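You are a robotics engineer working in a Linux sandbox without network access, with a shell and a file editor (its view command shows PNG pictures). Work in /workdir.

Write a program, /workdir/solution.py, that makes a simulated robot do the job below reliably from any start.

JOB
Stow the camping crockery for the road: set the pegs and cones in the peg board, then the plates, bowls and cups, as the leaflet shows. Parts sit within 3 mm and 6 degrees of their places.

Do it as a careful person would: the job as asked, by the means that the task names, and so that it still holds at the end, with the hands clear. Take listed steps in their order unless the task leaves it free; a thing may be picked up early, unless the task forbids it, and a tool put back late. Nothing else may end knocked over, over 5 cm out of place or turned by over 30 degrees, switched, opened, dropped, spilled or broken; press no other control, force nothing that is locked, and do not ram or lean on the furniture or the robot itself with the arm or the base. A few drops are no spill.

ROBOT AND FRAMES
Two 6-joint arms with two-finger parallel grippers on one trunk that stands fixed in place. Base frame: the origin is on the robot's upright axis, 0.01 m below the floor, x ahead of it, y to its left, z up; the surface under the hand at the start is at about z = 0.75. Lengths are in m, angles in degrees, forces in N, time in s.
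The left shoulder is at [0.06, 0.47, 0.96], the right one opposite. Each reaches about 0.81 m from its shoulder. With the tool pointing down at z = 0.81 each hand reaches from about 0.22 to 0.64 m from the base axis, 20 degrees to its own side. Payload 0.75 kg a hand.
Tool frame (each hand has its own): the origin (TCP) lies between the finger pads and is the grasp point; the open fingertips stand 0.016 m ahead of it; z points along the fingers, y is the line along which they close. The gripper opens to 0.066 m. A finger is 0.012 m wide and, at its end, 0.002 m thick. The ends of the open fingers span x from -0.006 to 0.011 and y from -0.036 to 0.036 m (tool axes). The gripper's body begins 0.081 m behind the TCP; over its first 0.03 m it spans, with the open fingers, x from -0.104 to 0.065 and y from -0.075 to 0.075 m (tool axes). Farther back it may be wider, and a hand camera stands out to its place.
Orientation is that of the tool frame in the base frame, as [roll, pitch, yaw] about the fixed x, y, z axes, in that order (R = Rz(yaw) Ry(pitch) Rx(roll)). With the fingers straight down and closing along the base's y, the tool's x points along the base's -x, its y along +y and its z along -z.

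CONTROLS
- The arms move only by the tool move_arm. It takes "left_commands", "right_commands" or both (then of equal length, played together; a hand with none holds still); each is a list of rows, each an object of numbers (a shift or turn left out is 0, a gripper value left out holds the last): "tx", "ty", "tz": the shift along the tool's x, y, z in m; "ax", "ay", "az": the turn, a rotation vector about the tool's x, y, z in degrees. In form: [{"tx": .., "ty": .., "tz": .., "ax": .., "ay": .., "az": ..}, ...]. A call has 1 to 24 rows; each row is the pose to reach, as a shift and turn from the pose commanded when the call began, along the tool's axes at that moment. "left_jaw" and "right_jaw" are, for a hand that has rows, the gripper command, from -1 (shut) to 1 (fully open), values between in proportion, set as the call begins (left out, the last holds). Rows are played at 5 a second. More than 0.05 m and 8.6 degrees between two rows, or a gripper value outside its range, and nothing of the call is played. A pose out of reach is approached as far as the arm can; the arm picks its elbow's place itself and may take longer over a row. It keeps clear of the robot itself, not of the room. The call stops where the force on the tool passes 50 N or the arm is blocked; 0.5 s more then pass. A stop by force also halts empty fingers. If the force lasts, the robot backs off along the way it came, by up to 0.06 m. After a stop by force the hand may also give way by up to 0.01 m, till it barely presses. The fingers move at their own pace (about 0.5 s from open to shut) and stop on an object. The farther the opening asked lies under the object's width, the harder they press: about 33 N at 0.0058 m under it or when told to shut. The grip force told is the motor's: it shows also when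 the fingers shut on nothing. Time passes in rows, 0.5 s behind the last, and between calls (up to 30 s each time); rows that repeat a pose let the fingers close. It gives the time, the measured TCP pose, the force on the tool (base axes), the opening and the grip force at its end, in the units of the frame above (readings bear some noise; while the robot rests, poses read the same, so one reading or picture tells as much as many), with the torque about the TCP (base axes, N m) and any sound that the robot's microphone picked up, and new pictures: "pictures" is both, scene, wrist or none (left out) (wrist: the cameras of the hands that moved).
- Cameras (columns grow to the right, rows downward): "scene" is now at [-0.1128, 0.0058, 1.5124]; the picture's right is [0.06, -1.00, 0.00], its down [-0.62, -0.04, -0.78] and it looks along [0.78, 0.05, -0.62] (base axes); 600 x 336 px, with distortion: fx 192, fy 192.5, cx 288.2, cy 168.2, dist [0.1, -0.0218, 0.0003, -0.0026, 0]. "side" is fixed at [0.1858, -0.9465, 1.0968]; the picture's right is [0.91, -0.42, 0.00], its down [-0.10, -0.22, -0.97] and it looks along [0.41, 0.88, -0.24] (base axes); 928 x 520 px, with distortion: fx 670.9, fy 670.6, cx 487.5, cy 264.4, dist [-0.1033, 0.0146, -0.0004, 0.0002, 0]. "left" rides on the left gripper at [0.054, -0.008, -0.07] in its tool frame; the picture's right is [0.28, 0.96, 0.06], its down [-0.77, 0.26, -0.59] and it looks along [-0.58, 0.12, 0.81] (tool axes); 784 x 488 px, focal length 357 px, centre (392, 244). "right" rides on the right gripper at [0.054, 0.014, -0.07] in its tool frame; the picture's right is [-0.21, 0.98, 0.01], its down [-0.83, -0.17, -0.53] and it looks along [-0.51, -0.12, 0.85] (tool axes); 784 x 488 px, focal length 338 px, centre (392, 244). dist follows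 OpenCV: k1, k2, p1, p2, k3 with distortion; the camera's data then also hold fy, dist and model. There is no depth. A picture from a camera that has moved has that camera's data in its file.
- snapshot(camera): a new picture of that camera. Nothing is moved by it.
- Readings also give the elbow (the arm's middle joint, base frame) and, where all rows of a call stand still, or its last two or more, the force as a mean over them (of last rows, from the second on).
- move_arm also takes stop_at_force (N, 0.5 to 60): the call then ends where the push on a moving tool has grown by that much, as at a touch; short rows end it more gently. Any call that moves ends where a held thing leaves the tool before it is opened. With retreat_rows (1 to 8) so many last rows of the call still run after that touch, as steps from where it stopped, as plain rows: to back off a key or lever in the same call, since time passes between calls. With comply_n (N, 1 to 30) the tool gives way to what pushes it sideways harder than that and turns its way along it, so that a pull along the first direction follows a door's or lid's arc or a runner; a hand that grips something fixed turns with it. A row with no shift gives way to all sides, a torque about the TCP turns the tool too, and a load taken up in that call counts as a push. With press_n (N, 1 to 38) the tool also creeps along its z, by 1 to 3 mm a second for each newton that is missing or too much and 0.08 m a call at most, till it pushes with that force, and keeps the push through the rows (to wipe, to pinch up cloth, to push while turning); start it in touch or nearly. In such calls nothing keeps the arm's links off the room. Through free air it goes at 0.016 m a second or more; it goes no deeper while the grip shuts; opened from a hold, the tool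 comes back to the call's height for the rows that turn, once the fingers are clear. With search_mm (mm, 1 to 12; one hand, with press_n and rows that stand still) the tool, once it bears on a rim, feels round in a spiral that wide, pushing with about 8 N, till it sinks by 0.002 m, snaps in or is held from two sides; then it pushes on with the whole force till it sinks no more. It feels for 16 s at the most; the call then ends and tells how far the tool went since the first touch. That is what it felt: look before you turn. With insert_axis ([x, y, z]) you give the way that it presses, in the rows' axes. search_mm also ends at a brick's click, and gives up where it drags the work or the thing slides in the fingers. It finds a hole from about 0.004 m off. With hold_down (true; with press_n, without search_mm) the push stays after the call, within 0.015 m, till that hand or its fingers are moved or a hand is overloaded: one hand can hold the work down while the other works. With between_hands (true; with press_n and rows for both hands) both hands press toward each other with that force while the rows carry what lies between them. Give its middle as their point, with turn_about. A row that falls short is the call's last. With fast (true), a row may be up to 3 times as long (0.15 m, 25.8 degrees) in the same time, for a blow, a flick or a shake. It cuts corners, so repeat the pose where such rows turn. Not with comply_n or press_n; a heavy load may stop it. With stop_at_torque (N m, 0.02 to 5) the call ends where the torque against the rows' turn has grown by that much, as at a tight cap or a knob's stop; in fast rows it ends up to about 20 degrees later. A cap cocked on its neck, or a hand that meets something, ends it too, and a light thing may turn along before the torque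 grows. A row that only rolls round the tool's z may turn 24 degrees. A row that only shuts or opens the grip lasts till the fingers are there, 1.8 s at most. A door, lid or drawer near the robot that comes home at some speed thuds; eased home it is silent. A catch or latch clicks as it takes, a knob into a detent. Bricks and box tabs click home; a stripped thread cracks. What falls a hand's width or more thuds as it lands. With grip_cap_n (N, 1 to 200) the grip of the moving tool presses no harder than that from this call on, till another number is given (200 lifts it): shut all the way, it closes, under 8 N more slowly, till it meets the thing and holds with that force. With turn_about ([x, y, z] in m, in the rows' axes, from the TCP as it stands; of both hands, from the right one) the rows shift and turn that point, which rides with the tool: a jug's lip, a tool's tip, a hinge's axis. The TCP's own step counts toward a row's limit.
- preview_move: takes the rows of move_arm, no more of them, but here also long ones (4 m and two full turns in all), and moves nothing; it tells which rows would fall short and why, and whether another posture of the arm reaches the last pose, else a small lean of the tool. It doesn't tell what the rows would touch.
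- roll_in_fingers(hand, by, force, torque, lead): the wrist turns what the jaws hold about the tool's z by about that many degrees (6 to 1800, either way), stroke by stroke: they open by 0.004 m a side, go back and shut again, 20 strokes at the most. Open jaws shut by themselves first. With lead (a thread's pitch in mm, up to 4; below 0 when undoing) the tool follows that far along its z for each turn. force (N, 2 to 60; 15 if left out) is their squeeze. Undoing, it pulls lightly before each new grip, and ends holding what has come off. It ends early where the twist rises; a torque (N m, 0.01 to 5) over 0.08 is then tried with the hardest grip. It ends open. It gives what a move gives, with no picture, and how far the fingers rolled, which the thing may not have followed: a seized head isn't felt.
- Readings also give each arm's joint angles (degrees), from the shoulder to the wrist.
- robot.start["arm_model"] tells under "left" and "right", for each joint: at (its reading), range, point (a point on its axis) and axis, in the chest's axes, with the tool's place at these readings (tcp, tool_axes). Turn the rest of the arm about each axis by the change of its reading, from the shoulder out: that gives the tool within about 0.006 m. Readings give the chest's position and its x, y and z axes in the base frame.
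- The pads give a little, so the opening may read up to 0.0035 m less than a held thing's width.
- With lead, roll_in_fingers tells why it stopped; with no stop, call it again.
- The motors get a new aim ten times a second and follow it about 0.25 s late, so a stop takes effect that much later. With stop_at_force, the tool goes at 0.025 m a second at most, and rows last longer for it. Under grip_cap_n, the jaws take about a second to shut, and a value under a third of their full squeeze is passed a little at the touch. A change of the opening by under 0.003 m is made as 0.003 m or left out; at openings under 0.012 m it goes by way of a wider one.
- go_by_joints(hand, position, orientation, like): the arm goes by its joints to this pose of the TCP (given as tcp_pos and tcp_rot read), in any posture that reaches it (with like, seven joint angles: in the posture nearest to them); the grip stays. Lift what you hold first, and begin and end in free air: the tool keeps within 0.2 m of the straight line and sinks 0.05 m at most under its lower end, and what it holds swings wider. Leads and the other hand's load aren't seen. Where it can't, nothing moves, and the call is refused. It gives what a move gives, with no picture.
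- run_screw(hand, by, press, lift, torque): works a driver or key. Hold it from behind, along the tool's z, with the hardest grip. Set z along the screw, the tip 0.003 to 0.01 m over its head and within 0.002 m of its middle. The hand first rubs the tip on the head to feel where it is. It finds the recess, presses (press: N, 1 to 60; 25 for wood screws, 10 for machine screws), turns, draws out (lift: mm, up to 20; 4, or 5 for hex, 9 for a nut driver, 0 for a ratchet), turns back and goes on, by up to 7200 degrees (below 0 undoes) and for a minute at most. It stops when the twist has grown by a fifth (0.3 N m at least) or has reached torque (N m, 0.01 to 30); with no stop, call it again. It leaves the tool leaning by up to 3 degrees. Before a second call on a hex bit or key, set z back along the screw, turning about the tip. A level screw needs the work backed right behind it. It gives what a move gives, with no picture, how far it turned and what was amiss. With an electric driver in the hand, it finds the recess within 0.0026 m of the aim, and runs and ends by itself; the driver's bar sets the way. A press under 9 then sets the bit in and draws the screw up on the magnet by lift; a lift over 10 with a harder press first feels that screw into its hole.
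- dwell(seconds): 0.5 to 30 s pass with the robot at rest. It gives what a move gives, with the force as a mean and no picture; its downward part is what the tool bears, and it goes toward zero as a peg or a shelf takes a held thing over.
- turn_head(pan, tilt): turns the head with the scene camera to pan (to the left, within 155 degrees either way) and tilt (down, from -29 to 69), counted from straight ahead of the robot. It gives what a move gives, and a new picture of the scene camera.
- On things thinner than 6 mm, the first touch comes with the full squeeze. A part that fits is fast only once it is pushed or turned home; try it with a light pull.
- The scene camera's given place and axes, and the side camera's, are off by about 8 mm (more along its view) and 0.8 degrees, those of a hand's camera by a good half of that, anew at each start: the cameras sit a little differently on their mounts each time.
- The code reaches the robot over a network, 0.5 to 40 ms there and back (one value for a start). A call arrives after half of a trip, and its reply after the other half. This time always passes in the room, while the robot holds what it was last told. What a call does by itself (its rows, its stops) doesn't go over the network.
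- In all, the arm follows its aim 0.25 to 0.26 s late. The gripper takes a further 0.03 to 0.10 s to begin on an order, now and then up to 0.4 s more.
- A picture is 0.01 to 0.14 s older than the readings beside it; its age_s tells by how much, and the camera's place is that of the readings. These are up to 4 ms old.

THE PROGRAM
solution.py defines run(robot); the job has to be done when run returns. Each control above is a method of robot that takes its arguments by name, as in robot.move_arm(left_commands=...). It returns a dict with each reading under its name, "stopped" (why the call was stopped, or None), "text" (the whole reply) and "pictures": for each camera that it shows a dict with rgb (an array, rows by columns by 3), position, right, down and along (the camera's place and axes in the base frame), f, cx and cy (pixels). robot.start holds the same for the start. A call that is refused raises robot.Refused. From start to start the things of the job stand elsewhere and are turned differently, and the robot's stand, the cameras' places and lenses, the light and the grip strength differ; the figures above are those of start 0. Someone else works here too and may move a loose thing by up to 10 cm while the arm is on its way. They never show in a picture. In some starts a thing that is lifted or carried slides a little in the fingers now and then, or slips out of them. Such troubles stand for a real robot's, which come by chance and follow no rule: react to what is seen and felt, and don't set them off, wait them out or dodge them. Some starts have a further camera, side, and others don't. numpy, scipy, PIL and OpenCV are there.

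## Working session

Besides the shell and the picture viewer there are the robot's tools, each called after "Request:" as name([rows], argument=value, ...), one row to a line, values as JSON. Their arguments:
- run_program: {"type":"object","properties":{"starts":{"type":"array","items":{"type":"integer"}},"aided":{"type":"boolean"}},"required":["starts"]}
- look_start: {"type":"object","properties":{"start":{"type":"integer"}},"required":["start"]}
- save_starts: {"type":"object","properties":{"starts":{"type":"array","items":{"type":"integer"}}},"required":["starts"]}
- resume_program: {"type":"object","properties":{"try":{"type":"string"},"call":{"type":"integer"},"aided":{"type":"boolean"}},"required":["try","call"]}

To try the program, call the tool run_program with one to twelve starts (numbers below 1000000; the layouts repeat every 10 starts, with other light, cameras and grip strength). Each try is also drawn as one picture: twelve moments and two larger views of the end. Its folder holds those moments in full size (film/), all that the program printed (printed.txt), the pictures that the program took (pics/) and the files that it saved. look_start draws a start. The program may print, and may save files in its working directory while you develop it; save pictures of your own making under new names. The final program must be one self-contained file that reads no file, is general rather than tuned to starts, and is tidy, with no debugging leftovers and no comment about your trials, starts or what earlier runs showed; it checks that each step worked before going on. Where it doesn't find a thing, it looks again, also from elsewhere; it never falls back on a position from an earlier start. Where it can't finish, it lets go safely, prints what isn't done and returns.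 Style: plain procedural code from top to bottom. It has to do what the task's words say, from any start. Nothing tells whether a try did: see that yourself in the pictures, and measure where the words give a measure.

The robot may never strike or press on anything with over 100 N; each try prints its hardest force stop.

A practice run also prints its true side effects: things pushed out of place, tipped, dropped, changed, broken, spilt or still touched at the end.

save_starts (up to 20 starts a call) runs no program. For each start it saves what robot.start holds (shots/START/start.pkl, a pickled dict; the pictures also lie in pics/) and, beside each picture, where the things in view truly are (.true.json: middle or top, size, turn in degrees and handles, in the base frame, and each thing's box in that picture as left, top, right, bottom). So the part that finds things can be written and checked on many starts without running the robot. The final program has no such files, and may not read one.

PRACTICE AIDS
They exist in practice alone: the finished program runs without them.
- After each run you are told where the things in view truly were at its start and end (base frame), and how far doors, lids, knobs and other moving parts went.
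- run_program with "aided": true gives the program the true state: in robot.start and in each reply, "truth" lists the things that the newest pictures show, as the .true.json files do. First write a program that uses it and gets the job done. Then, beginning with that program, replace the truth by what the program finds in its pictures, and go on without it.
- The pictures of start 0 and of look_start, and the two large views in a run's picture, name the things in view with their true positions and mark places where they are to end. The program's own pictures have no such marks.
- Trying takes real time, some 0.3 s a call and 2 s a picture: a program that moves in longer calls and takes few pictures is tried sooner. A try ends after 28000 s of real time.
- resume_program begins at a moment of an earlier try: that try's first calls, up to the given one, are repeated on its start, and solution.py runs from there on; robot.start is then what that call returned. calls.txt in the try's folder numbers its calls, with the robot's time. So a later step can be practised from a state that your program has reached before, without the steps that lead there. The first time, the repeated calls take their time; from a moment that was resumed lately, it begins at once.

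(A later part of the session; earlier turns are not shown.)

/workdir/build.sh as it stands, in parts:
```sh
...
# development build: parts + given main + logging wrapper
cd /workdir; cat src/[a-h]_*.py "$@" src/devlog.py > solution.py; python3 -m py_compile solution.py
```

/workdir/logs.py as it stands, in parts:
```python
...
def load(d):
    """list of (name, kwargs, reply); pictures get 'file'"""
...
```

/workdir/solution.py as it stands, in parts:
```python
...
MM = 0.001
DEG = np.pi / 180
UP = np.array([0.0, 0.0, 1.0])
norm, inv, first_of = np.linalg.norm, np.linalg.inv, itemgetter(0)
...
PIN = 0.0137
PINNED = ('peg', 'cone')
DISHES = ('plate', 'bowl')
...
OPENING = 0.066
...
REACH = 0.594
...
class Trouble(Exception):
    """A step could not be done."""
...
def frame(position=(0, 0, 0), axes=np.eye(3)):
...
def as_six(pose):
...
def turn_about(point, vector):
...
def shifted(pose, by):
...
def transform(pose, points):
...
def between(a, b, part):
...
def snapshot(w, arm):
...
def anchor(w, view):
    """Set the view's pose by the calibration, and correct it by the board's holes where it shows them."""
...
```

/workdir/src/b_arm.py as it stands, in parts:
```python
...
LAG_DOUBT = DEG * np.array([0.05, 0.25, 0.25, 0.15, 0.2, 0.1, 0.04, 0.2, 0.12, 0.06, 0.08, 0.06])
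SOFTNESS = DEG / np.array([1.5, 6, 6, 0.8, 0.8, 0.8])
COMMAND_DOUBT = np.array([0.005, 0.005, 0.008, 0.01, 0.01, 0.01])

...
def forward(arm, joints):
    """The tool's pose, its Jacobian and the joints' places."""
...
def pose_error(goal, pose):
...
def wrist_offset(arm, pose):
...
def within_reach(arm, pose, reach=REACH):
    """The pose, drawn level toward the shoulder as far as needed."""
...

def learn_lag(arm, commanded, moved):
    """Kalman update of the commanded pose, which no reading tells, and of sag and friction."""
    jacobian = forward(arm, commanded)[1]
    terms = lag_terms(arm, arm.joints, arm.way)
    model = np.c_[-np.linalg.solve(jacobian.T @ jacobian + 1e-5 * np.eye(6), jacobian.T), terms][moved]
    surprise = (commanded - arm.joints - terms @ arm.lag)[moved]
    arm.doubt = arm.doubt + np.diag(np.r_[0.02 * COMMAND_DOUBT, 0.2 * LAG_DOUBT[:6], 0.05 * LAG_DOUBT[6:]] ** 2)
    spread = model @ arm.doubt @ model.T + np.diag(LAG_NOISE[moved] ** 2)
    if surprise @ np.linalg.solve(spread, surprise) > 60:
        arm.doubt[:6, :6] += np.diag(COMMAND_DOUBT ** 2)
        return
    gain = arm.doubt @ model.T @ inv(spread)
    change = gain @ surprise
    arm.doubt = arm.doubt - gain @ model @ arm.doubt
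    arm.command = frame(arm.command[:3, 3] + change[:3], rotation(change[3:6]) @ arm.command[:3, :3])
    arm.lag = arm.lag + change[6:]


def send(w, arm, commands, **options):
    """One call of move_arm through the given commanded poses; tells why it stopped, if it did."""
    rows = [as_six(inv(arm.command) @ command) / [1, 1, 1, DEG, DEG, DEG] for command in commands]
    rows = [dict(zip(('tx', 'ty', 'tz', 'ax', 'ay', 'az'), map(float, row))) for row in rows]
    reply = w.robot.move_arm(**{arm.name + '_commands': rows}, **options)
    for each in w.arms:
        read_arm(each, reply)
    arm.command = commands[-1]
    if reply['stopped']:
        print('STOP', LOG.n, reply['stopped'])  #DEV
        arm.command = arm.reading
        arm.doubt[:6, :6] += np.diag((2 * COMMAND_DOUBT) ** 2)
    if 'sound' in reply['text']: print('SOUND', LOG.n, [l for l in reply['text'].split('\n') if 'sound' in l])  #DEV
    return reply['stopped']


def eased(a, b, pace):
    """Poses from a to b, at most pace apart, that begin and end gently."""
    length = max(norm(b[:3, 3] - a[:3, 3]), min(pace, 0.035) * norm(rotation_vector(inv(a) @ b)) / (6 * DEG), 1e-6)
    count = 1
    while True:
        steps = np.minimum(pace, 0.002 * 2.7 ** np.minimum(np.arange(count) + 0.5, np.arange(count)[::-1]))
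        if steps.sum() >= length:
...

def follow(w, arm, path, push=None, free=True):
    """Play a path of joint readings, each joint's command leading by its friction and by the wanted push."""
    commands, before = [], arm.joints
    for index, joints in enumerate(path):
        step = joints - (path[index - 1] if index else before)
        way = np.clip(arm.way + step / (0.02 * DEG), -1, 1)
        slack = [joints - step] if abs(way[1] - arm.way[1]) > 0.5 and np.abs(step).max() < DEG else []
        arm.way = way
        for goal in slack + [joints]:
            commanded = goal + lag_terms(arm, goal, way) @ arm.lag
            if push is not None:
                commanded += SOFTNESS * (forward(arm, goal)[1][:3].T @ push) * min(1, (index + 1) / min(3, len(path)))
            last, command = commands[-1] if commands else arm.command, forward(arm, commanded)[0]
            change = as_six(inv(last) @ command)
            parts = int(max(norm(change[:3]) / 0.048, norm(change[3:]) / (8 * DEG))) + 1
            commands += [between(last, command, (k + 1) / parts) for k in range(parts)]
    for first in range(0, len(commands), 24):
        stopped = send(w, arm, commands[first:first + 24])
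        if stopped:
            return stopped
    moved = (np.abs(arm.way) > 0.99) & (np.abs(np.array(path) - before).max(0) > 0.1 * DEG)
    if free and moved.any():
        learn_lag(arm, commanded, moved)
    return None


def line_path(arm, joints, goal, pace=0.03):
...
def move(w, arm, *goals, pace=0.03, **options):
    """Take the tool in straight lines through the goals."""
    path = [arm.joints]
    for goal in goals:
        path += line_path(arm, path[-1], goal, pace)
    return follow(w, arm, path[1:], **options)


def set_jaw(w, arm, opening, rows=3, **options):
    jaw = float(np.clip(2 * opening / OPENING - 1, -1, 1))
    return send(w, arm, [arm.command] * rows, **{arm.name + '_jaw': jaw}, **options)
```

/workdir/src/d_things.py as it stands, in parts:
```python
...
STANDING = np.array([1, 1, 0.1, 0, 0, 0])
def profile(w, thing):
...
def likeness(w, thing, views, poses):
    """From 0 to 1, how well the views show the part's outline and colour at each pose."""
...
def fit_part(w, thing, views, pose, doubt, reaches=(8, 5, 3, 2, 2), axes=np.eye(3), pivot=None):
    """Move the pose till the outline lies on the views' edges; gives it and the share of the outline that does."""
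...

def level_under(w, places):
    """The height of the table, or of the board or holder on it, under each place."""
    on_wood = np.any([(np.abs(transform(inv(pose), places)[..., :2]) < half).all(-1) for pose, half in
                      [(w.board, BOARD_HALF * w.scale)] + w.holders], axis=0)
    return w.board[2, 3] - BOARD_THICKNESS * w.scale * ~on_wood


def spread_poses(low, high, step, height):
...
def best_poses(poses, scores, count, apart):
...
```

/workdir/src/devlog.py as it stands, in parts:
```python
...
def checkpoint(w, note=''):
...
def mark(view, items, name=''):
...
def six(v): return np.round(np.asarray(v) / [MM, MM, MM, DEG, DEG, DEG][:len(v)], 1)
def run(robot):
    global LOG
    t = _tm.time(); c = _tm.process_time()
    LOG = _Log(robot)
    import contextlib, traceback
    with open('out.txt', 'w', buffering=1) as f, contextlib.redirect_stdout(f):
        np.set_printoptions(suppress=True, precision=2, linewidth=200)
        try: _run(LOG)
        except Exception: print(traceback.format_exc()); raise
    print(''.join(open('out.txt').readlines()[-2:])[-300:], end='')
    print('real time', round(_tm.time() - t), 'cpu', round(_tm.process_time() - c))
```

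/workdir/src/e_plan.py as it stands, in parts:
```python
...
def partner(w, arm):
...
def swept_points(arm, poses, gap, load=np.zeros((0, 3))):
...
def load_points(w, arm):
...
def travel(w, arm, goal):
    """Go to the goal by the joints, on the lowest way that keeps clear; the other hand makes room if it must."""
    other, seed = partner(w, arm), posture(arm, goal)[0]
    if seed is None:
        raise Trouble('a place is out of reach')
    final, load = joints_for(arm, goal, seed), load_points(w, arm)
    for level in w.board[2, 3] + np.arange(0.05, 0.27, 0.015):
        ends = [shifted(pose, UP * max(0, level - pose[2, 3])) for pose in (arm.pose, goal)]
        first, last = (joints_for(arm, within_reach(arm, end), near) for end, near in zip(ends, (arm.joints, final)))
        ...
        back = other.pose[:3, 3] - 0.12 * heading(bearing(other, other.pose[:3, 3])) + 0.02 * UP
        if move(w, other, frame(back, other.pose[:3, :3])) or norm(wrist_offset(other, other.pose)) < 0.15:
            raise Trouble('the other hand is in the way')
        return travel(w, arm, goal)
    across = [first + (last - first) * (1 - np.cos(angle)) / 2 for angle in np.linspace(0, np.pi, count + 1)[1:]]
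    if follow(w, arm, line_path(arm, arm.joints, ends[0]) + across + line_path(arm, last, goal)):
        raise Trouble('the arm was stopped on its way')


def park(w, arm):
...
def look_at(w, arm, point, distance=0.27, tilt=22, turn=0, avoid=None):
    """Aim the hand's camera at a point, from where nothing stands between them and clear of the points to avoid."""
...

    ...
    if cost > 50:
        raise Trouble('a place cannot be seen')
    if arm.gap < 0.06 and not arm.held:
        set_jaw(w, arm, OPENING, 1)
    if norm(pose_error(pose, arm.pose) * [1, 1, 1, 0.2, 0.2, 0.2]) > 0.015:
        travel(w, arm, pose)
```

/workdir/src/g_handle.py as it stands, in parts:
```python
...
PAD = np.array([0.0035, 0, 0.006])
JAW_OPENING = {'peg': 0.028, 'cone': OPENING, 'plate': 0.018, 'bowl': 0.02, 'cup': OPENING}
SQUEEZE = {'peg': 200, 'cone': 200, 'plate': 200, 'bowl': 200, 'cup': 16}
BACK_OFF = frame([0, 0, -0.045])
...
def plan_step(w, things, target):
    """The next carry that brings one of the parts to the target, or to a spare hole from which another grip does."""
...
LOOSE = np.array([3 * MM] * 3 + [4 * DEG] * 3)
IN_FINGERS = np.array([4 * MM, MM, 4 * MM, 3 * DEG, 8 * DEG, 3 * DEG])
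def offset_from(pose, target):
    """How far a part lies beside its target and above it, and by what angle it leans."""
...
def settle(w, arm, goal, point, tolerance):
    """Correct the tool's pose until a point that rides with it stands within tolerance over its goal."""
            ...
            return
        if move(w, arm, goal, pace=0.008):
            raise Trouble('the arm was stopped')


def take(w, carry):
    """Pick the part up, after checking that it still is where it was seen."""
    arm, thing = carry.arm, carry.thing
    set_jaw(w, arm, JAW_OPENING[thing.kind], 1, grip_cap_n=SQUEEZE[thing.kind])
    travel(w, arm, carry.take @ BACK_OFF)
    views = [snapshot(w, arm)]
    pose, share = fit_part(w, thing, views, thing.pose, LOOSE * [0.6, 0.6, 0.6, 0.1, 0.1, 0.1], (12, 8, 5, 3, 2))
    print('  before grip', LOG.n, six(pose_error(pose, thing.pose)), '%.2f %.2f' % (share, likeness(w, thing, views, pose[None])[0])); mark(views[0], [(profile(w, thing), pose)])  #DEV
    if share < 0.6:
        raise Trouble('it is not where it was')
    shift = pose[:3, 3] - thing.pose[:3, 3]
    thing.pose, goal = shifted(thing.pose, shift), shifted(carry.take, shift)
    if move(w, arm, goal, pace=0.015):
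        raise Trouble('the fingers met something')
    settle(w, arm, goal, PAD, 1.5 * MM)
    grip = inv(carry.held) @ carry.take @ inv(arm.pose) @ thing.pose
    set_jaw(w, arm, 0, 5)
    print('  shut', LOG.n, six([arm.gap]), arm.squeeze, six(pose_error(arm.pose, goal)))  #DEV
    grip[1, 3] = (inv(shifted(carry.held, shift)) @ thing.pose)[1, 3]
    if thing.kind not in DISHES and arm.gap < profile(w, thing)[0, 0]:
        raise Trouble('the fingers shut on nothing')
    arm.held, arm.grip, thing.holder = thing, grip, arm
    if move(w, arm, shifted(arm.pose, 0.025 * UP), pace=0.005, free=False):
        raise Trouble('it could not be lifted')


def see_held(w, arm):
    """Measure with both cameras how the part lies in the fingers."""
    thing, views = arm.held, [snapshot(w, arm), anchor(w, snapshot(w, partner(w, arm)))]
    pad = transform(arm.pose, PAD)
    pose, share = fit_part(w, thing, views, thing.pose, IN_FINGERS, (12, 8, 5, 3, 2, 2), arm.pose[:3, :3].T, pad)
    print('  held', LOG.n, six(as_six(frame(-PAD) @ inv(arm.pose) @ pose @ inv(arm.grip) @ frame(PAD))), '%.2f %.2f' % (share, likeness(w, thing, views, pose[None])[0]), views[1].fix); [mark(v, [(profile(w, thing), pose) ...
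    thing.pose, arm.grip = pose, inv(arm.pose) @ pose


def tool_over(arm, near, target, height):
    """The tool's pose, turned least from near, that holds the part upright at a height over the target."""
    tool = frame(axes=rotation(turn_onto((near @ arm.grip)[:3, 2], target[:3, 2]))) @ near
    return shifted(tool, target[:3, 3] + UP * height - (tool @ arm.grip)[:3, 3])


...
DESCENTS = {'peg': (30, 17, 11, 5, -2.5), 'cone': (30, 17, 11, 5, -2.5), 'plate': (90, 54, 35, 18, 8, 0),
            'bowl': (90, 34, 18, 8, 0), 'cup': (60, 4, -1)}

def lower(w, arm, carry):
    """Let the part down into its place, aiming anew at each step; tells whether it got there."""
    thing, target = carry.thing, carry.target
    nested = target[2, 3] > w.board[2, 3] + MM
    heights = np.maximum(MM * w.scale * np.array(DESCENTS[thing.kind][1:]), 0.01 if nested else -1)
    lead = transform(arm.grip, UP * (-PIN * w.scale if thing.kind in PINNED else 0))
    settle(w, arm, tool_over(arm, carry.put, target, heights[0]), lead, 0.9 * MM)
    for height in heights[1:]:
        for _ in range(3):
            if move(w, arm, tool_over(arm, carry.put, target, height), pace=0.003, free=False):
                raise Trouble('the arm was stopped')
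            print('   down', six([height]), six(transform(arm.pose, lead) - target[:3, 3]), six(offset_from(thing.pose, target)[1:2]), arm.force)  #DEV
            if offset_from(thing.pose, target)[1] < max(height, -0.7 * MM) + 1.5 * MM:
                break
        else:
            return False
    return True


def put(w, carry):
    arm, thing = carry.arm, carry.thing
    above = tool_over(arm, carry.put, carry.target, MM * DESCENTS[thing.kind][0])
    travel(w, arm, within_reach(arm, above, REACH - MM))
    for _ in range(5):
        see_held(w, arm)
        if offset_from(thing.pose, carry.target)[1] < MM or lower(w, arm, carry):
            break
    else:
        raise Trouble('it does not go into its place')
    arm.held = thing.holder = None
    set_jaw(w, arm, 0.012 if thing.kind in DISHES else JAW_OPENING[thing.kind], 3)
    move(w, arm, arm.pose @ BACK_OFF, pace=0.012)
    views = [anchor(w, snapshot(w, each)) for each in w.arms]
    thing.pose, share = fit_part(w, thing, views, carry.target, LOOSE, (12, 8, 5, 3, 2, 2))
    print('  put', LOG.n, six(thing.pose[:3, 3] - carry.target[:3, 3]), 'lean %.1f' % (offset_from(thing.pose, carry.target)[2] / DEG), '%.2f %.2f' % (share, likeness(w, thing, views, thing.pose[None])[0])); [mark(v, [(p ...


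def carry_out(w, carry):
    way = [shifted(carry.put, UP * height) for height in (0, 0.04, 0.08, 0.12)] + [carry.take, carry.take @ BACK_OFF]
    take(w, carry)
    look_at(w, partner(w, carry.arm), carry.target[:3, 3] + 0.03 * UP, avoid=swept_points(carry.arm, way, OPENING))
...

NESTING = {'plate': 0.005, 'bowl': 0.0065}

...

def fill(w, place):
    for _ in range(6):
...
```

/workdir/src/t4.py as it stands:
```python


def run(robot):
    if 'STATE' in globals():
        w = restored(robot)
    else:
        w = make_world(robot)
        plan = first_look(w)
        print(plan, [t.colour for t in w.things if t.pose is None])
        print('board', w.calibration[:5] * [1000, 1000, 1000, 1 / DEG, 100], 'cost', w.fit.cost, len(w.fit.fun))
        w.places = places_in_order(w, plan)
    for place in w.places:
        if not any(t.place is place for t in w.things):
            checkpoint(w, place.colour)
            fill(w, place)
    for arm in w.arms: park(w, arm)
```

View /workdir/v/a.png

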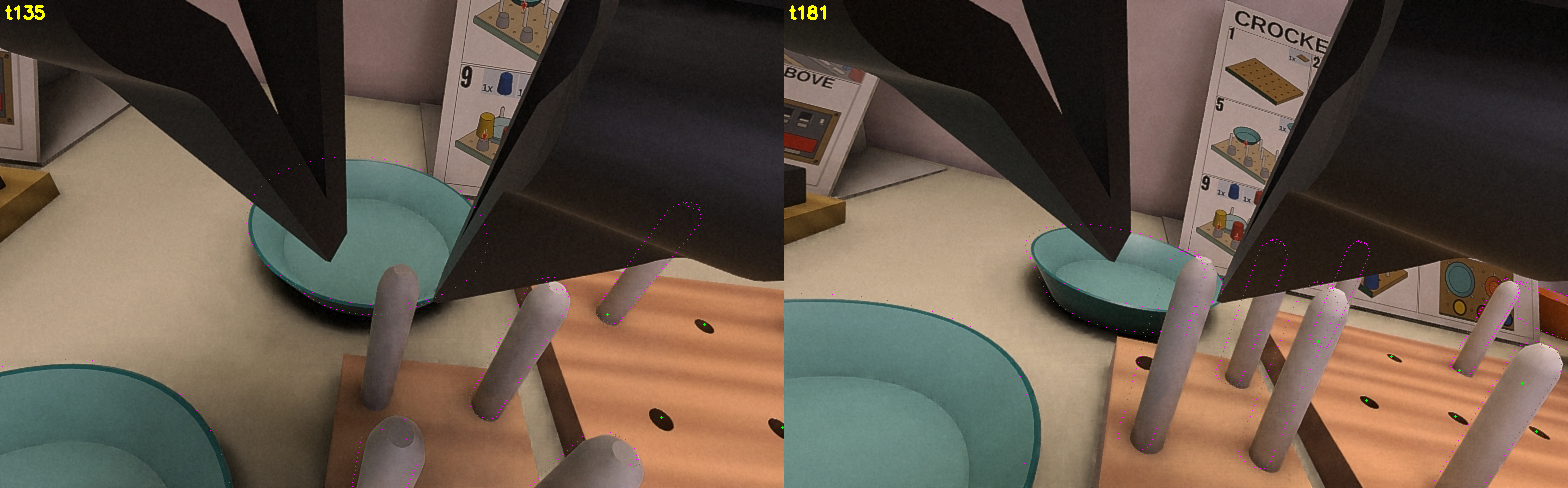

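```bash
cd /workdir && python3 - <<'E'
import re
p='src/g_handle.py'; s=open(p).read()
a=s.index("def take(w, carry):"); b=s.index("def tool_over(")
s=s[:a]+'''def take(w, carry):
    """Pick the part up, after checking that it still is where it was seen."""
    arm, thing = carry.arm, carry.thing
    set_jaw(w, arm, JAW_OPENING[thing.kind], 1, grip_cap_n=SQUEEZE[thing.kind])
    travel(w, arm, carry.take @ BACK_OFF)
    views = [snapshot(w, arm)]
    starts = [shifted(thing.pose, MM * np.array([x, y, 0])) for x, y in product((0, -5, 5), repeat=2)]
    pose, share = best_fit(w, thing, views, starts, LOOSE * [0.6, 0.6, 0.6, 0.1, 0.1, 0.1])
    print('  before grip', LOG.n, six(pose_error(pose, thing.pose)), '%.2f %.2f' % (share, likeness(w, thing, views, pose[None])[0])); mark(views[0], [(profile(w, thing), pose)])  #DEV
    if share < 0.65:
        lose(thing)
        raise Trouble('it is not where it was')
    shift = pose[:3, 3] - thing.pose[:3, 3]
    thing.pose, goal = shifted(thing.pose, shift), shifted(carry.take, shift)
    move(w, arm, goal, pace=0.015)
    settle(w, arm, goal, PAD, 1.5 * MM)
    grip = inv(carry.held) @ carry.take @ inv(arm.pose) @ thing.pose
    set_jaw(w, arm, 0, 5)
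    print('  shut', LOG.n, six([arm.gap]), arm.squeeze, six(pose_error(arm.pose, goal)))  #DEV
    grip[1, 3] = (inv(shifted(carry.held, shift)) @ thing.pose)[1, 3]
    if thing.kind not in DISHES and arm.gap < profile(w, thing)[0, 0]:
        lose(thing)
        raise Trouble('the fingers shut on nothing')
    arm.held, arm.grip, thing.holder = thing, grip, arm
    move(w, arm, shifted(arm.pose, 0.025 * UP), pace=0.005, free=False)


def see_held(w, arm):
    """Measure with both cameras how the part lies in the fingers."""
    thing, views = arm.held, [snapshot(w, arm), anchor(w, snapshot(w, partner(w, arm)))]
    pad = transform(arm.pose, PAD)
    starts = [shifted(turn_about(pad, arm.pose[:3, 1] * turn * DEG) @ thing.pose, UP * rise * MM)
              for turn, rise in product((0, -9, 9, -20, 20, -32, 32), (0, -6, 6, -12))]
    pose, share = best_fit(w, thing, views, starts, IN_FINGERS, axes=arm.pose[:3, :3].T, pivot=pad)
    print('  held', LOG.n, six(as_six(frame(-PAD) @ inv(arm.pose) @ pose @ inv(arm.grip) @ frame(PAD))), '%.2f %.2f' % (share, likeness(w, thing, views, pose[None])[0]), views[1].fix, six([arm.gap])); [mark(v, [(profile(w, thing), pose)]) for v in views]  #DEV
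    thing.pose, arm.grip = pose, inv(arm.pose) @ pose


'''+s[b:]
s=s.replace('''        if move(w, arm, goal, pace=0.008):
            raise Trouble('the arm was stopped')
''','''        move(w, arm, goal, pace=0.008)
''')
a=s.index("def lower("); b=s.index("NESTING =")
s=s[:a]+'''def lower(w, arm, carry):
    """Let the part down into its place, aiming anew at each step; tells whether it got there."""
    thing, target = carry.thing, carry.target
    nested = target[2, 3] > w.board[2, 3] + MM
    heights = np.maximum(MM * w.scale * np.array(DESCENTS[thing.kind][1:]), 0.01 if nested else -1)
    lead = transform(arm.grip, UP * (-PIN * w.scale if thing.kind in PINNED else 0))
    settle(w, arm, tool_over(arm, carry.put, target, heights[0]), lead, 0.9 * MM)
    for height in heights[1:]:
        for _ in range(3):
            move(w, arm, tool_over(arm, carry.put, target, height), pace=0.003, free=False)
            print('   down', six([height]), six(transform(arm.pose, lead) - target[:3, 3]), six(offset_from(thing.pose, target)[1:2]), arm.force)  #DEV
            if offset_from(thing.pose, target)[1] < max(height + 1.5 * MM, 2.5 * MM):
                break
        else:
            return offset_from(thing.pose, target)[1] < 5 * MM
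    return True


def put(w, carry):
    """Set the held part down at the target, watched by the other hand, and see where it has come to rest."""
    arm, thing = carry.arm, carry.thing
    above = tool_over(arm, carry.put, carry.target, MM * DESCENTS[thing.kind][0])
    travel(w, arm, within_reach(arm, above, REACH - MM))
    way = swept_points(arm, [above, between(above, carry.put, 0.5), carry.put, carry.put @ BACK_OFF], OPENING, load_points(w, arm))
    look_at(w, partner(w, arm), carry.target[:3, 3] + 0.03 * UP, avoid=way)
    for _ in range(5):
        see_held(w, arm)
        if offset_from(thing.pose, carry.target)[1] < 3 * MM or lower(w, arm, carry):
            break
    else:
        raise Trouble('it does not go into its place')
    if thing.kind not in PINNED: see_held(w, arm)  #DEV
    arm.held = thing.holder = None
    set_jaw(w, arm, 0.012 if thing.kind in DISHES else JAW_OPENING[thing.kind], 3)
    move(w, arm, arm.pose @ BACK_OFF, pace=0.012)
    views = [anchor(w, snapshot(w, each)) for each in w.arms]
    thing.pose, share = best_fit(w, thing, views, [carry.target, thing.pose], LOOSE)
    print('  put', LOG.n, six(thing.pose[:3, 3] - carry.target[:3, 3]), 'lean %.1f' % (offset_from(thing.pose, carry.target)[2] / DEG), '%.2f %.2f' % (share, likeness(w, thing, views, thing.pose[None])[0])); [mark(v, [(profile(w, thing), thing.pose)]) for v in views]  #DEV


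'''+s[b:]
a=s.index("NESTING =")
job=s[a:]; s=s[:a].rstrip()+'\n'
open(p,'w').write(s)
job=job[:job.index("def fill(")]
job='''

# ---------------------------------------------------------------- the job

'''+job+'''def find_again(w, thing):
    arm, views = w.arms[int(thing.last[1] < w.board[1, 3])], []
    point = np.r_[thing.last[:2], w.board[2, 3]]
    park(w, partner(w, arm))
    for turn, tilt in ((0, 0), (-40, 25), (40, 25)):
        if look_at(w, arm, point, 0.3, tilt, turn):
            views.append(anchor(w, snapshot(w, arm)))
    poses = spread_poses(point - 0.13, point + 0.13, 2.7 * MM, 0)
    poses[:, 2, 3] = level_under(w, poses[:, :3, 3])
    for score, pose in best_poses(poses, likeness(w, thing, views, poses), 12, 0.025):
        pose, share = fit_part(w, thing, views, pose, STANDING * 4 * MM, (4, 3, 2))
        taken = any(norm(each.pose[:2, 3] - pose[:2, 3]) < 0.02 for each in w.things if each.pose is not None)
        print('  again', LOG.n, six(pose[:3, 3] - thing.last), '%.2f %.2f' % (score, share), taken)  #DEV
        if score > 0.2 and share > 0.72 and not taken:
            thing.pose = pose
            return
    raise SystemError('not found')


def fill(w, place):
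    for thing in w.things:
        if thing.pose is None:
            find_again(w, thing)
    things = [thing for thing in w.things if thing.colour == place.colour and not thing.place]
    t0 = _tm.process_time()  #DEV
    carry = plan_step(w, things, place.pose)
    print('CARRY', LOG.n, place.colour, place.hole, carry.arm.name, 'direct' if carry.target is place.pose else 'relay', 'cost %.1f' % carry.cost, 'from', six(carry.thing.pose[:3, 3]), 'tilt %.0f' % (np.arccos(-carry.take[2, 2]) / DEG), 'cpu %.1f' % (_tm.process_time() - t0))  #DEV
    take(w, carry)
    put(w, carry)
    if carry.target is place.pose:
        carry.thing.place = place


def free_hands(w):
    for arm in w.arms:
        if arm.held:
            raise SystemError('still held')
        if arm.pose[2, 3] < w.board[2, 3] + 0.12:
            move(w, arm, arm.pose @ BACK_OFF, shifted(arm.pose @ BACK_OFF, UP * 0.06), pace=0.015)


def stow(w):
    for place in w.places:
        for _ in range(5):
            if any(thing.place is place for thing in w.things):
                break
            checkpoint(w, place.colour)  #DEV
            try:
                fill(w, place)
            except Trouble as trouble:
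                print('TROUBLE', LOG.n, trouble)
                free_hands(w)
'''
open('src/h_job.py','w').write(job)

p='src/d_things.py'; s=open(p).read()
s=s.replace('''def level_under(''','''def best_fit(w, thing, views, starts, doubt, **options):
    """Fit from one starting pose after another, till a fit is clearly right."""
    best = starts[0], 0.0
    for start in starts:
        fit = fit_part(w, thing, views, start, doubt, (12, 8, 5, 3, 2, 2), **options)
        if fit[1] > best[1] + 0.04:
            best = fit
        if best[1] > 0.84:
            break
    return best


def level_under(''')
open(p,'w').write(s)

p='src/b_arm.py'; s=open(p).read()
s=s.replace('''    """One call of move_arm through the given commanded poses; tells why it stopped, if it did."""''','''    """One call of move_arm through the given commanded poses."""''')
s=s.replace('''    if reply['stopped']:
        print('STOP', LOG.n, reply['stopped'])  #DEV
        arm.command = arm.reading
        arm.doubt[:6, :6] += np.diag((2 * COMMAND_DOUBT) ** 2)
    if 'sound' in reply['text']: print('SOUND', LOG.n, [l for l in reply['text'].split('\\n') if 'sound' in l])  #DEV
    return reply['stopped']
''','''    if 'sound' in reply['text']: print('SOUND', LOG.n, [l for l in reply['text'].split('\\n') if 'sound' in l])  #DEV
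    if reply['stopped']:
        print('STOP', LOG.n, reply['stopped'], six([arm.gap]), six(arm.pose[:3, 3]), reply['time_s'])  #DEV
        arm.command = arm.reading
        arm.doubt[:6, :6] += np.diag((2 * COMMAND_DOUBT) ** 2)
        if arm.held and 'force' not in reply['stopped']:
            lose(arm.held)
        raise Trouble(reply['stopped'])
''')
s=s.replace('''def send(w''','''def lose(thing):
    """Note that a part has to be looked for, beginning where it last was."""
    if thing.holder:
        thing.holder.held = None
    thing.last = thing.pose[:3, 3]
    thing.pose = thing.holder = thing.place = None


def send(w''')
s=s.replace('''def follow(w, arm, path, push=None, free=True):
    """Play a path of joint readings, each joint's command leading by its friction and by the wanted push."""''','''def follow(w, arm, path, free=True):
    """Play a path of joint readings, each joint's command leading by its sag and friction."""''')
s=s.replace('''            if push is not None:
                commanded += SOFTNESS * (forward(arm, goal)[1][:3].T @ push) * min(1, (index + 1) / min(3, len(path)))
''','')
s=s.replace('''        stopped = send(w, arm, commands[first:first + 24])
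        if stopped:
            return stopped
''','''        send(w, arm, commands[first:first + 24])
''')
s=s.replace('''        learn_lag(arm, commanded, moved)
    return None
''','''        learn_lag(arm, commanded, moved)
''')
s=s.replace("    return follow(w, arm, path[1:], **options)","    follow(w, arm, path[1:], **options)")
s=s.replace("    return send(w, arm, [arm.command] * rows","    send(w, arm, [arm.command] * rows")
s=s.replace("SOFTNESS = DEG / np.array([1.5, 6, 6, 0.8, 0.8, 0.8])\n","")
open(p,'w').write(s)

p='src/e_plan.py'; s=open(p).read()
s=s.replace('''        if move(w, other, frame(back, other.pose[:3, :3])) or norm(wrist_offset(other, other.pose)) < 0.15:
            raise Trouble('the other hand is in the way')
''','''        if norm(wrist_offset(other, other.pose)) < 0.25:
            raise Trouble('the other hand is in the way')
        move(w, other, frame(back, other.pose[:3, :3]))
''')
s=s.replace('''    if follow(w, arm, line_path(arm, arm.joints, ends[0]) + across + line_path(arm, last, goal)):
        raise Trouble('the arm was stopped on its way')
''','''    follow(w, arm, line_path(arm, arm.joints, ends[0]) + across + line_path(arm, last, goal))
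''')
s=s.replace('''        raise Trouble('a place cannot be seen')
''','''        print('cannot look')  #DEV
        return False
''')
s=s.replace('''> 0.015:
        travel(w, arm, pose)
''','''> 0.015:
        travel(w, arm, pose)
    return True
''')
open(p,'w').write(s)

p='src/t4.py'; s=open(p).read()
s=s.replace('''    for place in w.places:
        if not any(t.place is place for t in w.things):
            checkpoint(w, place.colour)
            fill(w, place)
''','''    stow(w)
''')
open(p,'w').write(s)
p='src/devlog.py'; s=open(p).read()
s=s.replace("print(traceback.format_exc()); raise","print(traceback.format_exc())").replace("readlines()[-2:])[-300:]","readlines()[-1:])[-200:]")
open(p,'w').write(s)
E
./resume.sh runs/011_start2 342 src/t4.py && grep -n "def look_at" -A28 solution.py | tail -12
```

```text
874-        print('cannot look')  #DEV
875-        return False
876-    if arm.gap < 0.06 and not arm.held:
877-        set_jaw(w, arm, OPENING, 1)
878-    if norm(pose_error(pose, arm.pose) * [1, 1, 1, 0.2, 0.2, 0.2]) > 0.015:
879-        travel(w, arm, pose)
880-    return True
881-
882-
883-# ---------------------------------------------------------------- the leaflet and the first look
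884-
885-def plan_in_panel(view, corners):
```

Request:
resume_program(try="011_start2", call=342)

```text
start 2: the program ran to its end; ended at 791 s after 175 calls; force stops 0; side effects: none; picture: runs/012_start2/film.png
truly, at the start (base frame, m): 
truly, at the end (base frame, m): peg board middle [0.51, -0.046, 0.75], turned -95.0 degrees; crockery peg middle [0.61, 0.089, 0.786], turned -109.0 degrees; crockery peg middle [0.601, -0.024, 0.786], turned -127.0 degrees; crockery peg middle [0.488, -0.016, 0.786], turned -111.0 degrees; crockery peg middle [0.496, 0.098, 0.786], turned -98.0 degrees; crockery peg middle [0.593, -0.138, 0.787], turned -139.0 degrees; crockery peg middle [0.54, -0.077, 0.786], turned -89.0 degrees; crockery peg middle [0.531, -0.189, 0.786], turned -140.0 degrees; crockery peg middle [0.478, -0.129, 0.786], turned 9.0 degrees; cup cone middle [0.417, -0.181, 0.771], turned -91.0 degrees; camping cup middle [0.435, 0.048, 0.795], turned -52.0 degrees; cup cone middle [0.435, 0.046, 0.771], turned -70.0 degrees; camping cup middle [0.426, -0.067, 0.795], turned -40.0 degrees; cup cone middle [0.426, -0.067, 0.771], turned -78.0 degrees; camping cup middle [0.416, -0.18, 0.795], turned -74.0 degrees; camping plate middle [0.548, 0.039, 0.772], turned -174.0 degrees
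  put 514 [-1.2  0.8  0.6] lean 0.9 0.92 0.63
real time 244 cpu 12
```

```bash
cd /workdir && grep -v -e 'settle' runs/012_start2/out.txt | sed 's/array//; s/  */ /g' | cut -c1-170
```

```text
CHECKPOINT 342 teal
CARRY 342 teal (1, 2) left direct cost 0.8 from [677.9 261.7 739.4] tilt 31 cpu 0.3
 before grip 346 [-5.8 6.1 -0. -0. -0. -0. ] 0.06 0.00
TROUBLE 346 it is not where it was
CHECKPOINT 348 teal
 again 356 [-29.7 44.6 -0.5] 0.84 0.97 False
CARRY 356 teal (1, 2) left direct cost 1.0 from [471.8 363.9 739.2] tilt 31 cpu 0.4
 before grip 359 [ 0.1 -0.9 -0.1 0.1 -0.1 0. ] 0.96 0.43
 shut 362 [2.2] 33.3 [ 1.5 -1.5 -0.3 -0.4 -0.1 0.1]
 held 368 [ 0.9 1. 0.7 -0.2 0.7 0.5] 0.87 0.03 (4, ([ 0.38, 0.46, -0.24, -0.08, 0.02, 0.08])) [2.2]
 down [36.3] [-0.8 0.6 34.4] [34.4] [-1.6 0.6 2.2]
 down [18.7] [ 0.1 0.1 18. ] [18.] [ 1.4 -0.3 2.9]
 down [8.3] [-0.4 0.5 5.8] [5.8] [ 2.2 -1.3 2.3]
 down [0.] [ 0.7 -0.2 1.3] [1.3] [-2.8 1.9 5. ]
 held 375 [ 0.4 -0.3 0.6 0.5 -1.2 0.4] 0.94 0.35 (0, ([-0., -0., 0., -0., -0., -0.])) [2.2]
 put 379 [ 1.2 -0.8 0.5] lean 0.6 0.94 0.42
CHECKPOINT 379 teal
CARRY 379 teal (1, 2) left direct cost 0.8 from [648.2 306.4 738.9] tilt 31 cpu 0.2
 before grip 382 [ 0.4 -0.6 -0.8 -0.1 0.1 0. ] 1.00 0.40
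 shut 385 [2.6] 33.3 [-0.7 0.1 1.2 -0.3 0.1 0.3]
 held 390 [ 0.8 0.4 -0.9 -0.9 1.2 0.6] 0.83 0.11 (0, ([-0., -0., 0., 0., -0., -0.])) [2.6]
 down [36.3] [-1.1 0.9 33.4] [33.4] [-3.9 1.8 3.1]
 down [18.7] [-2.3 1. 12.6] [12.6] [-12.1 6. 2.2]
 down [10.] [-1.1 0.1 9.4] [9.4] [-3.6 1.7 2.8]
 down [10.] [-0.3 1.2 10.4] [10.4] [18.6 -9.6 -6.8]
 held 399 [ 0.3 0.2 0.9 0.4 -1.4 0.5] 0.92 0.38 (0, ([-0., -0., 0., 0., -0., -0.])) [2.6]
 put 403 [0.2 3.7 2.6] lean 2.8 0.94 0.48
CHECKPOINT 403 orange
CARRY 403 orange (4, 2) right direct cost 0.3 from [ 661.9 -308. 739.4] tilt 20 cpu 0.1
 before grip 406 [ 0.4 -0.5 1.5 -0.1 -0. 0. ] 0.99 0.68
 shut 408 [2.6] 32.9 [ 0.6 1.1 -0. 0.3 -0.2 0.1]
 held 414 [-1. 0.8 0.7 -0.4 0.7 -0.4] 0.85 0.73 (5, ([-0.66, -0.21, 0.52, -0.02, -0.03, -0.05])) [2.6]
 down [18.7] [-0. -0.2 18.6] [18.6] [2.2 1.5 3.1]
 down [8.3] [ 0.8 -0.7 7.3] [7.3] [2.4 1.1 3.6]
 down [0.] [1.2 0.5 1.1] [1.1] [2.1 0.9 3.7]
 held 420 [-0.2 1.2 1.6 1.6 -0.2 -0.1] 0.71 0.42 (2, ([-0.36, 0.04, 0.27, -0.01, -0.06, -0.1 ])) [2.6]
 put 424 [1.6 0.2 1. ] lean 1.1 0.80 0.56
CHECKPOINT 424 orange
CARRY 424 orange (4, 2) right direct cost 0.3 from [ 706.9 -440.3 739.5] tilt 20 cpu 0.0
 before grip 429 [ 0.3 1.5 2.2 -0. -0.1 0. ] 1.00 0.48
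 shut 432 [3.] 33.2 [ 0. 0.5 -1.1 0.2 0. -0.1]
 held 437 [ 0.2 -0.4 0.3 0.5 -0.7 -0.1] 0.87 0.63 (2, ([-0.37, -0.07, -0.12, 0.03, -0.1 , -0.02])) [3.]
 down [18.7] [ 0.5 0.2 17.5] [17.5] [-0.2 1. 3.8]
 down [10.] [ 0.6 -0.2 11.5] [11.5] [2.6 1.6 2.3]
 down [10.] [ 0.6 -0.2 11.5] [11.5] [1.8 0.4 2.9]
 held 446 [-0.2 -0.2 1.9 -1. 0.2 0.1] 0.64 0.50 (2, ([-0.35, -0.07, -0.15, 0.03, -0.11, 0.02])) [3.]
 put 450 [0.6 3.6 5.6] lean 3.2 0.78 0.46
CHECKPOINT 450 red
CARRY 450 red (1, 0) right direct cost 0.1 from [ 495.8 -373.7 739.1] tilt 24 cpu 0.0
 before grip 453 [ 0.5 -0. 1. 0. 0.4 -0. ] 0.96 0.67
 shut 455 [54.] 15.5 [ 1.5 0.6 2.6 0.3 -0.4 -0. ]
 held 463 [ 0. 0. 0.6 0.8 0.5 -0.4] 0.79 0.61 (4, ([-0.44, -0.09, -0.05, 0.05, -0.05, -0.09])) [54.]
 down [-1.] [1.3 0.3 0.2] [0.2] [-10.8 -14.7 -0.1]
 held 470 [-0.1 0.2 0.2 -0.7 -0.2 0.3] 0.81 0.53 (4, ([-0.38, -0.19, -0.1 , 0.04, -0.06, -0.11])) [54.]
 put 474 [ 0.2 1.3 -0.5] lean 0.4 0.86 0.72
CHECKPOINT 474 yellow
CARRY 474 yellow (3, 0) right direct cost 0.0 from [ 591.9 -406.1 739.4] tilt 18 cpu 0.0
 before grip 477 [ 0.4 0.2 1.4 -0.1 -0.4 -0. ] 0.93 0.53
 shut 481 [54.8] 15.8 [ 0.3 -0. 0.2 0.1 -0. -0.1]
 held 487 [-1.4 -0.3 1. -0.3 0.4 0.1] 0.86 0.61 (3, ([-0.46, 0.03, 0.06, 0.01, -0.07, -0.06])) [54.8]
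 down [-1.] [0.4 0.2 0.4] [0.4] [2.7 2.1 5.2]
 held 491 [-0.2 0.2 0. 0.2 0.7 -0.1] 0.87 0.49 (3, ([-0.52, 0.03, -0.18, 0.01, -0.06, -0.06])) [54.8]
 put 495 [-0.2 -0.1 0. ] lean 0.5 0.90 0.64
CHECKPOINT 495 blue
CARRY 495 blue (5, 0) right direct cost 0.0 from [ 404.1 -369.2 739.2] tilt 18 cpu 0.0
 before grip 498 [ 1. -0.2 0.9 -0. -0.1 0. ] 0.99 0.39
 shut 501 [55.1] 15.8 [-0.4 0.9 -1. -0. -0.1 -0.5]
 held 506 [-0.7 0.1 0.2 -0.1 0.3 0. ] 0.83 0.54 (2, ([-0.52, 0.07, 0.28, -0. , -0.07, -0.07])) [55.1]
 down [-1.] [ 0.3 -0.1 1.1] [1.1] [0.3 1.9 4.3]
 held 510 [-0. -0.1 0. -0.1 0.1 0. ] 0.80 0.49 (2, ([-0.59, 0.04, 0.25, -0.01, -0.06, -0.09])) [55.1]
 put 514 [-1.2 0.8 0.6] lean 0.9 0.92 0.63
```

View /workdir/runs/012_start2/film.png

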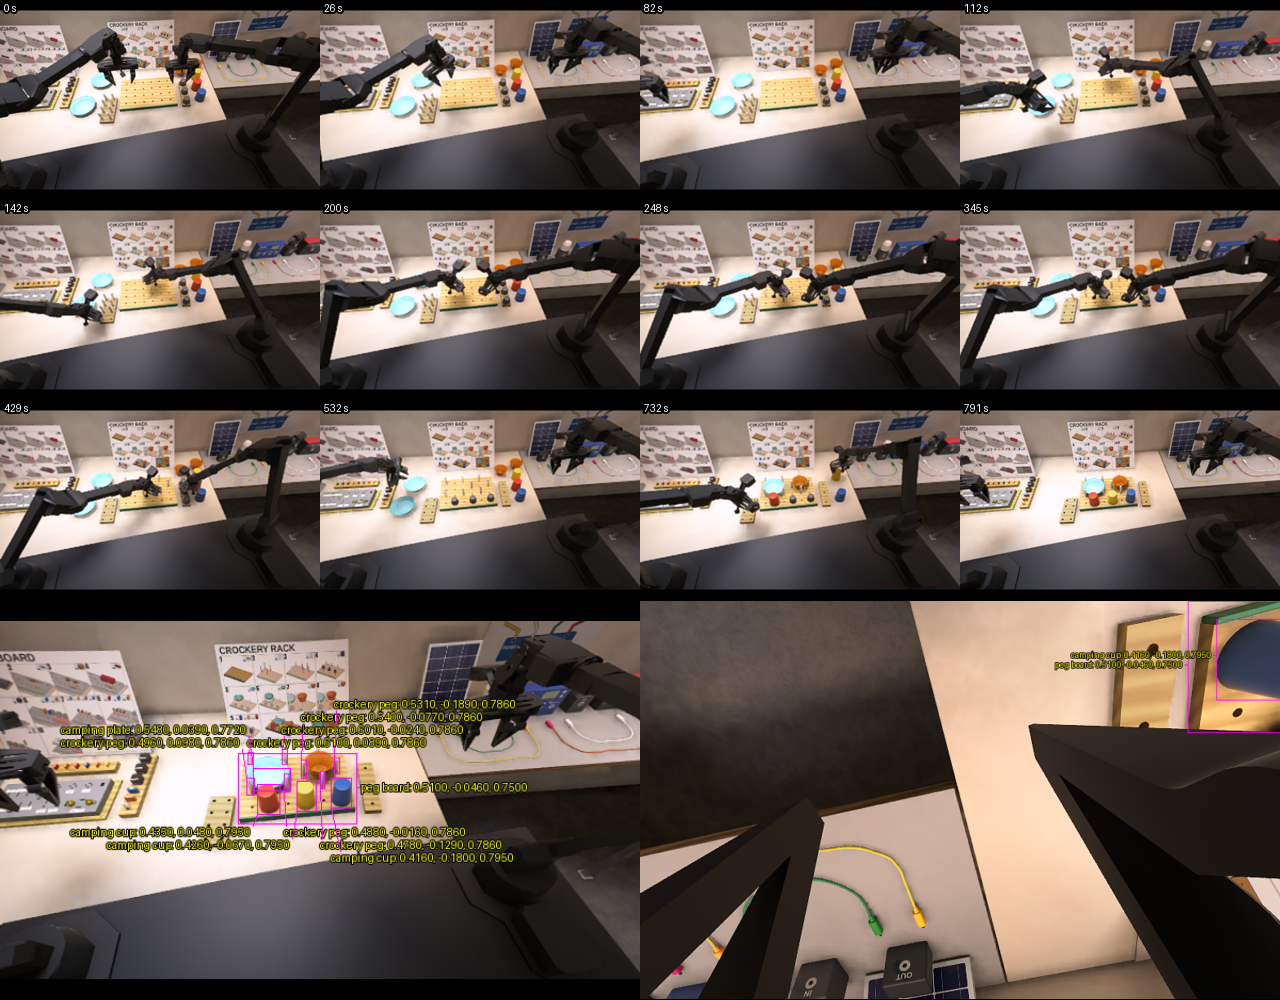

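```bash
cd /workdir && cat > crop.py <<'E'
import sys, cv2, numpy as np, os
# usage: crop.py cols size files...  : crops overlays about their magenta dots
cols,size=int(sys.argv[1]),int(sys.argv[2]); ims=[]
for f in sys.argv[3:]:
    im=cv2.imread(f); a=im.astype(int); d=(np.minimum(a[...,0],a[...,2])-a[...,1]).astype(np.float32); m=d-cv2.medianBlur(d,5)*0-cv2.blur(d,(15,15))>45
    y,x=np.nonzero(m)
    if len(x)>10:
        x0,x1,y0,y1=*np.percentile(x,[3,97]),*np.percentile(y,[3,97]); c=((x0+x1)/2,(y0+y1)/2); h=max(x1-x0,y1-y0)*.65+20
    else: c=(784,488); h=500
    k=size/2/h; im=cv2.warpAffine(im,np.float32([[k,0,size/2-k*c[0]],[0,k,size/2-k*c[1]]]),(size,size),flags=cv2.INTER_AREA)
    cv2.putText(im,os.path.basename(f)[:-4],(5,18),0,0.55,(0,255,255),2); ims.append(im)
while len(ims)%cols: ims.append(ims[0]*0)
cv2.imwrite('v/a.png',np.vstack([np.hstack(ims[i:i+cols]) for i in range(0,len(ims),cols)]))
E
python3 crop.py 3 560 runs/012_start2/m0379_r.jpg runs/012_start2/m0403_r.jpg runs/012_start2/m0403_l.jpg runs/012_start2/m0424_l.jpg runs/012_start2/m0450_l.jpg runs/012_start2/m0450_r.jpg; ls start0 start0/pics; python3 -c "
import json,glob
for f in glob.glob('shots/0/pics/*scene.true.json'):
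    d=json.load(open(f)); print([(t['name'] if 'name' in t else t) for t in (d if isinstance(d,list) else d.get('things',d))][:40])"
```

```text
start0:
pics

start0/pics:
000_left.json
000_left.png
000_right.json
000_right.png
000_scene.json
000_scene.png
000_side.json
000_side.png
['peg board', 'crockery peg', 'crockery peg', 'crockery peg', 'crockery peg', 'crockery peg', 'crockery peg', 'crockery peg', 'crockery peg', 'cup cone', 'camping cup', 'cup cone', 'camping cup', 'cup cone', 'camping cup', 'camping plate']
```

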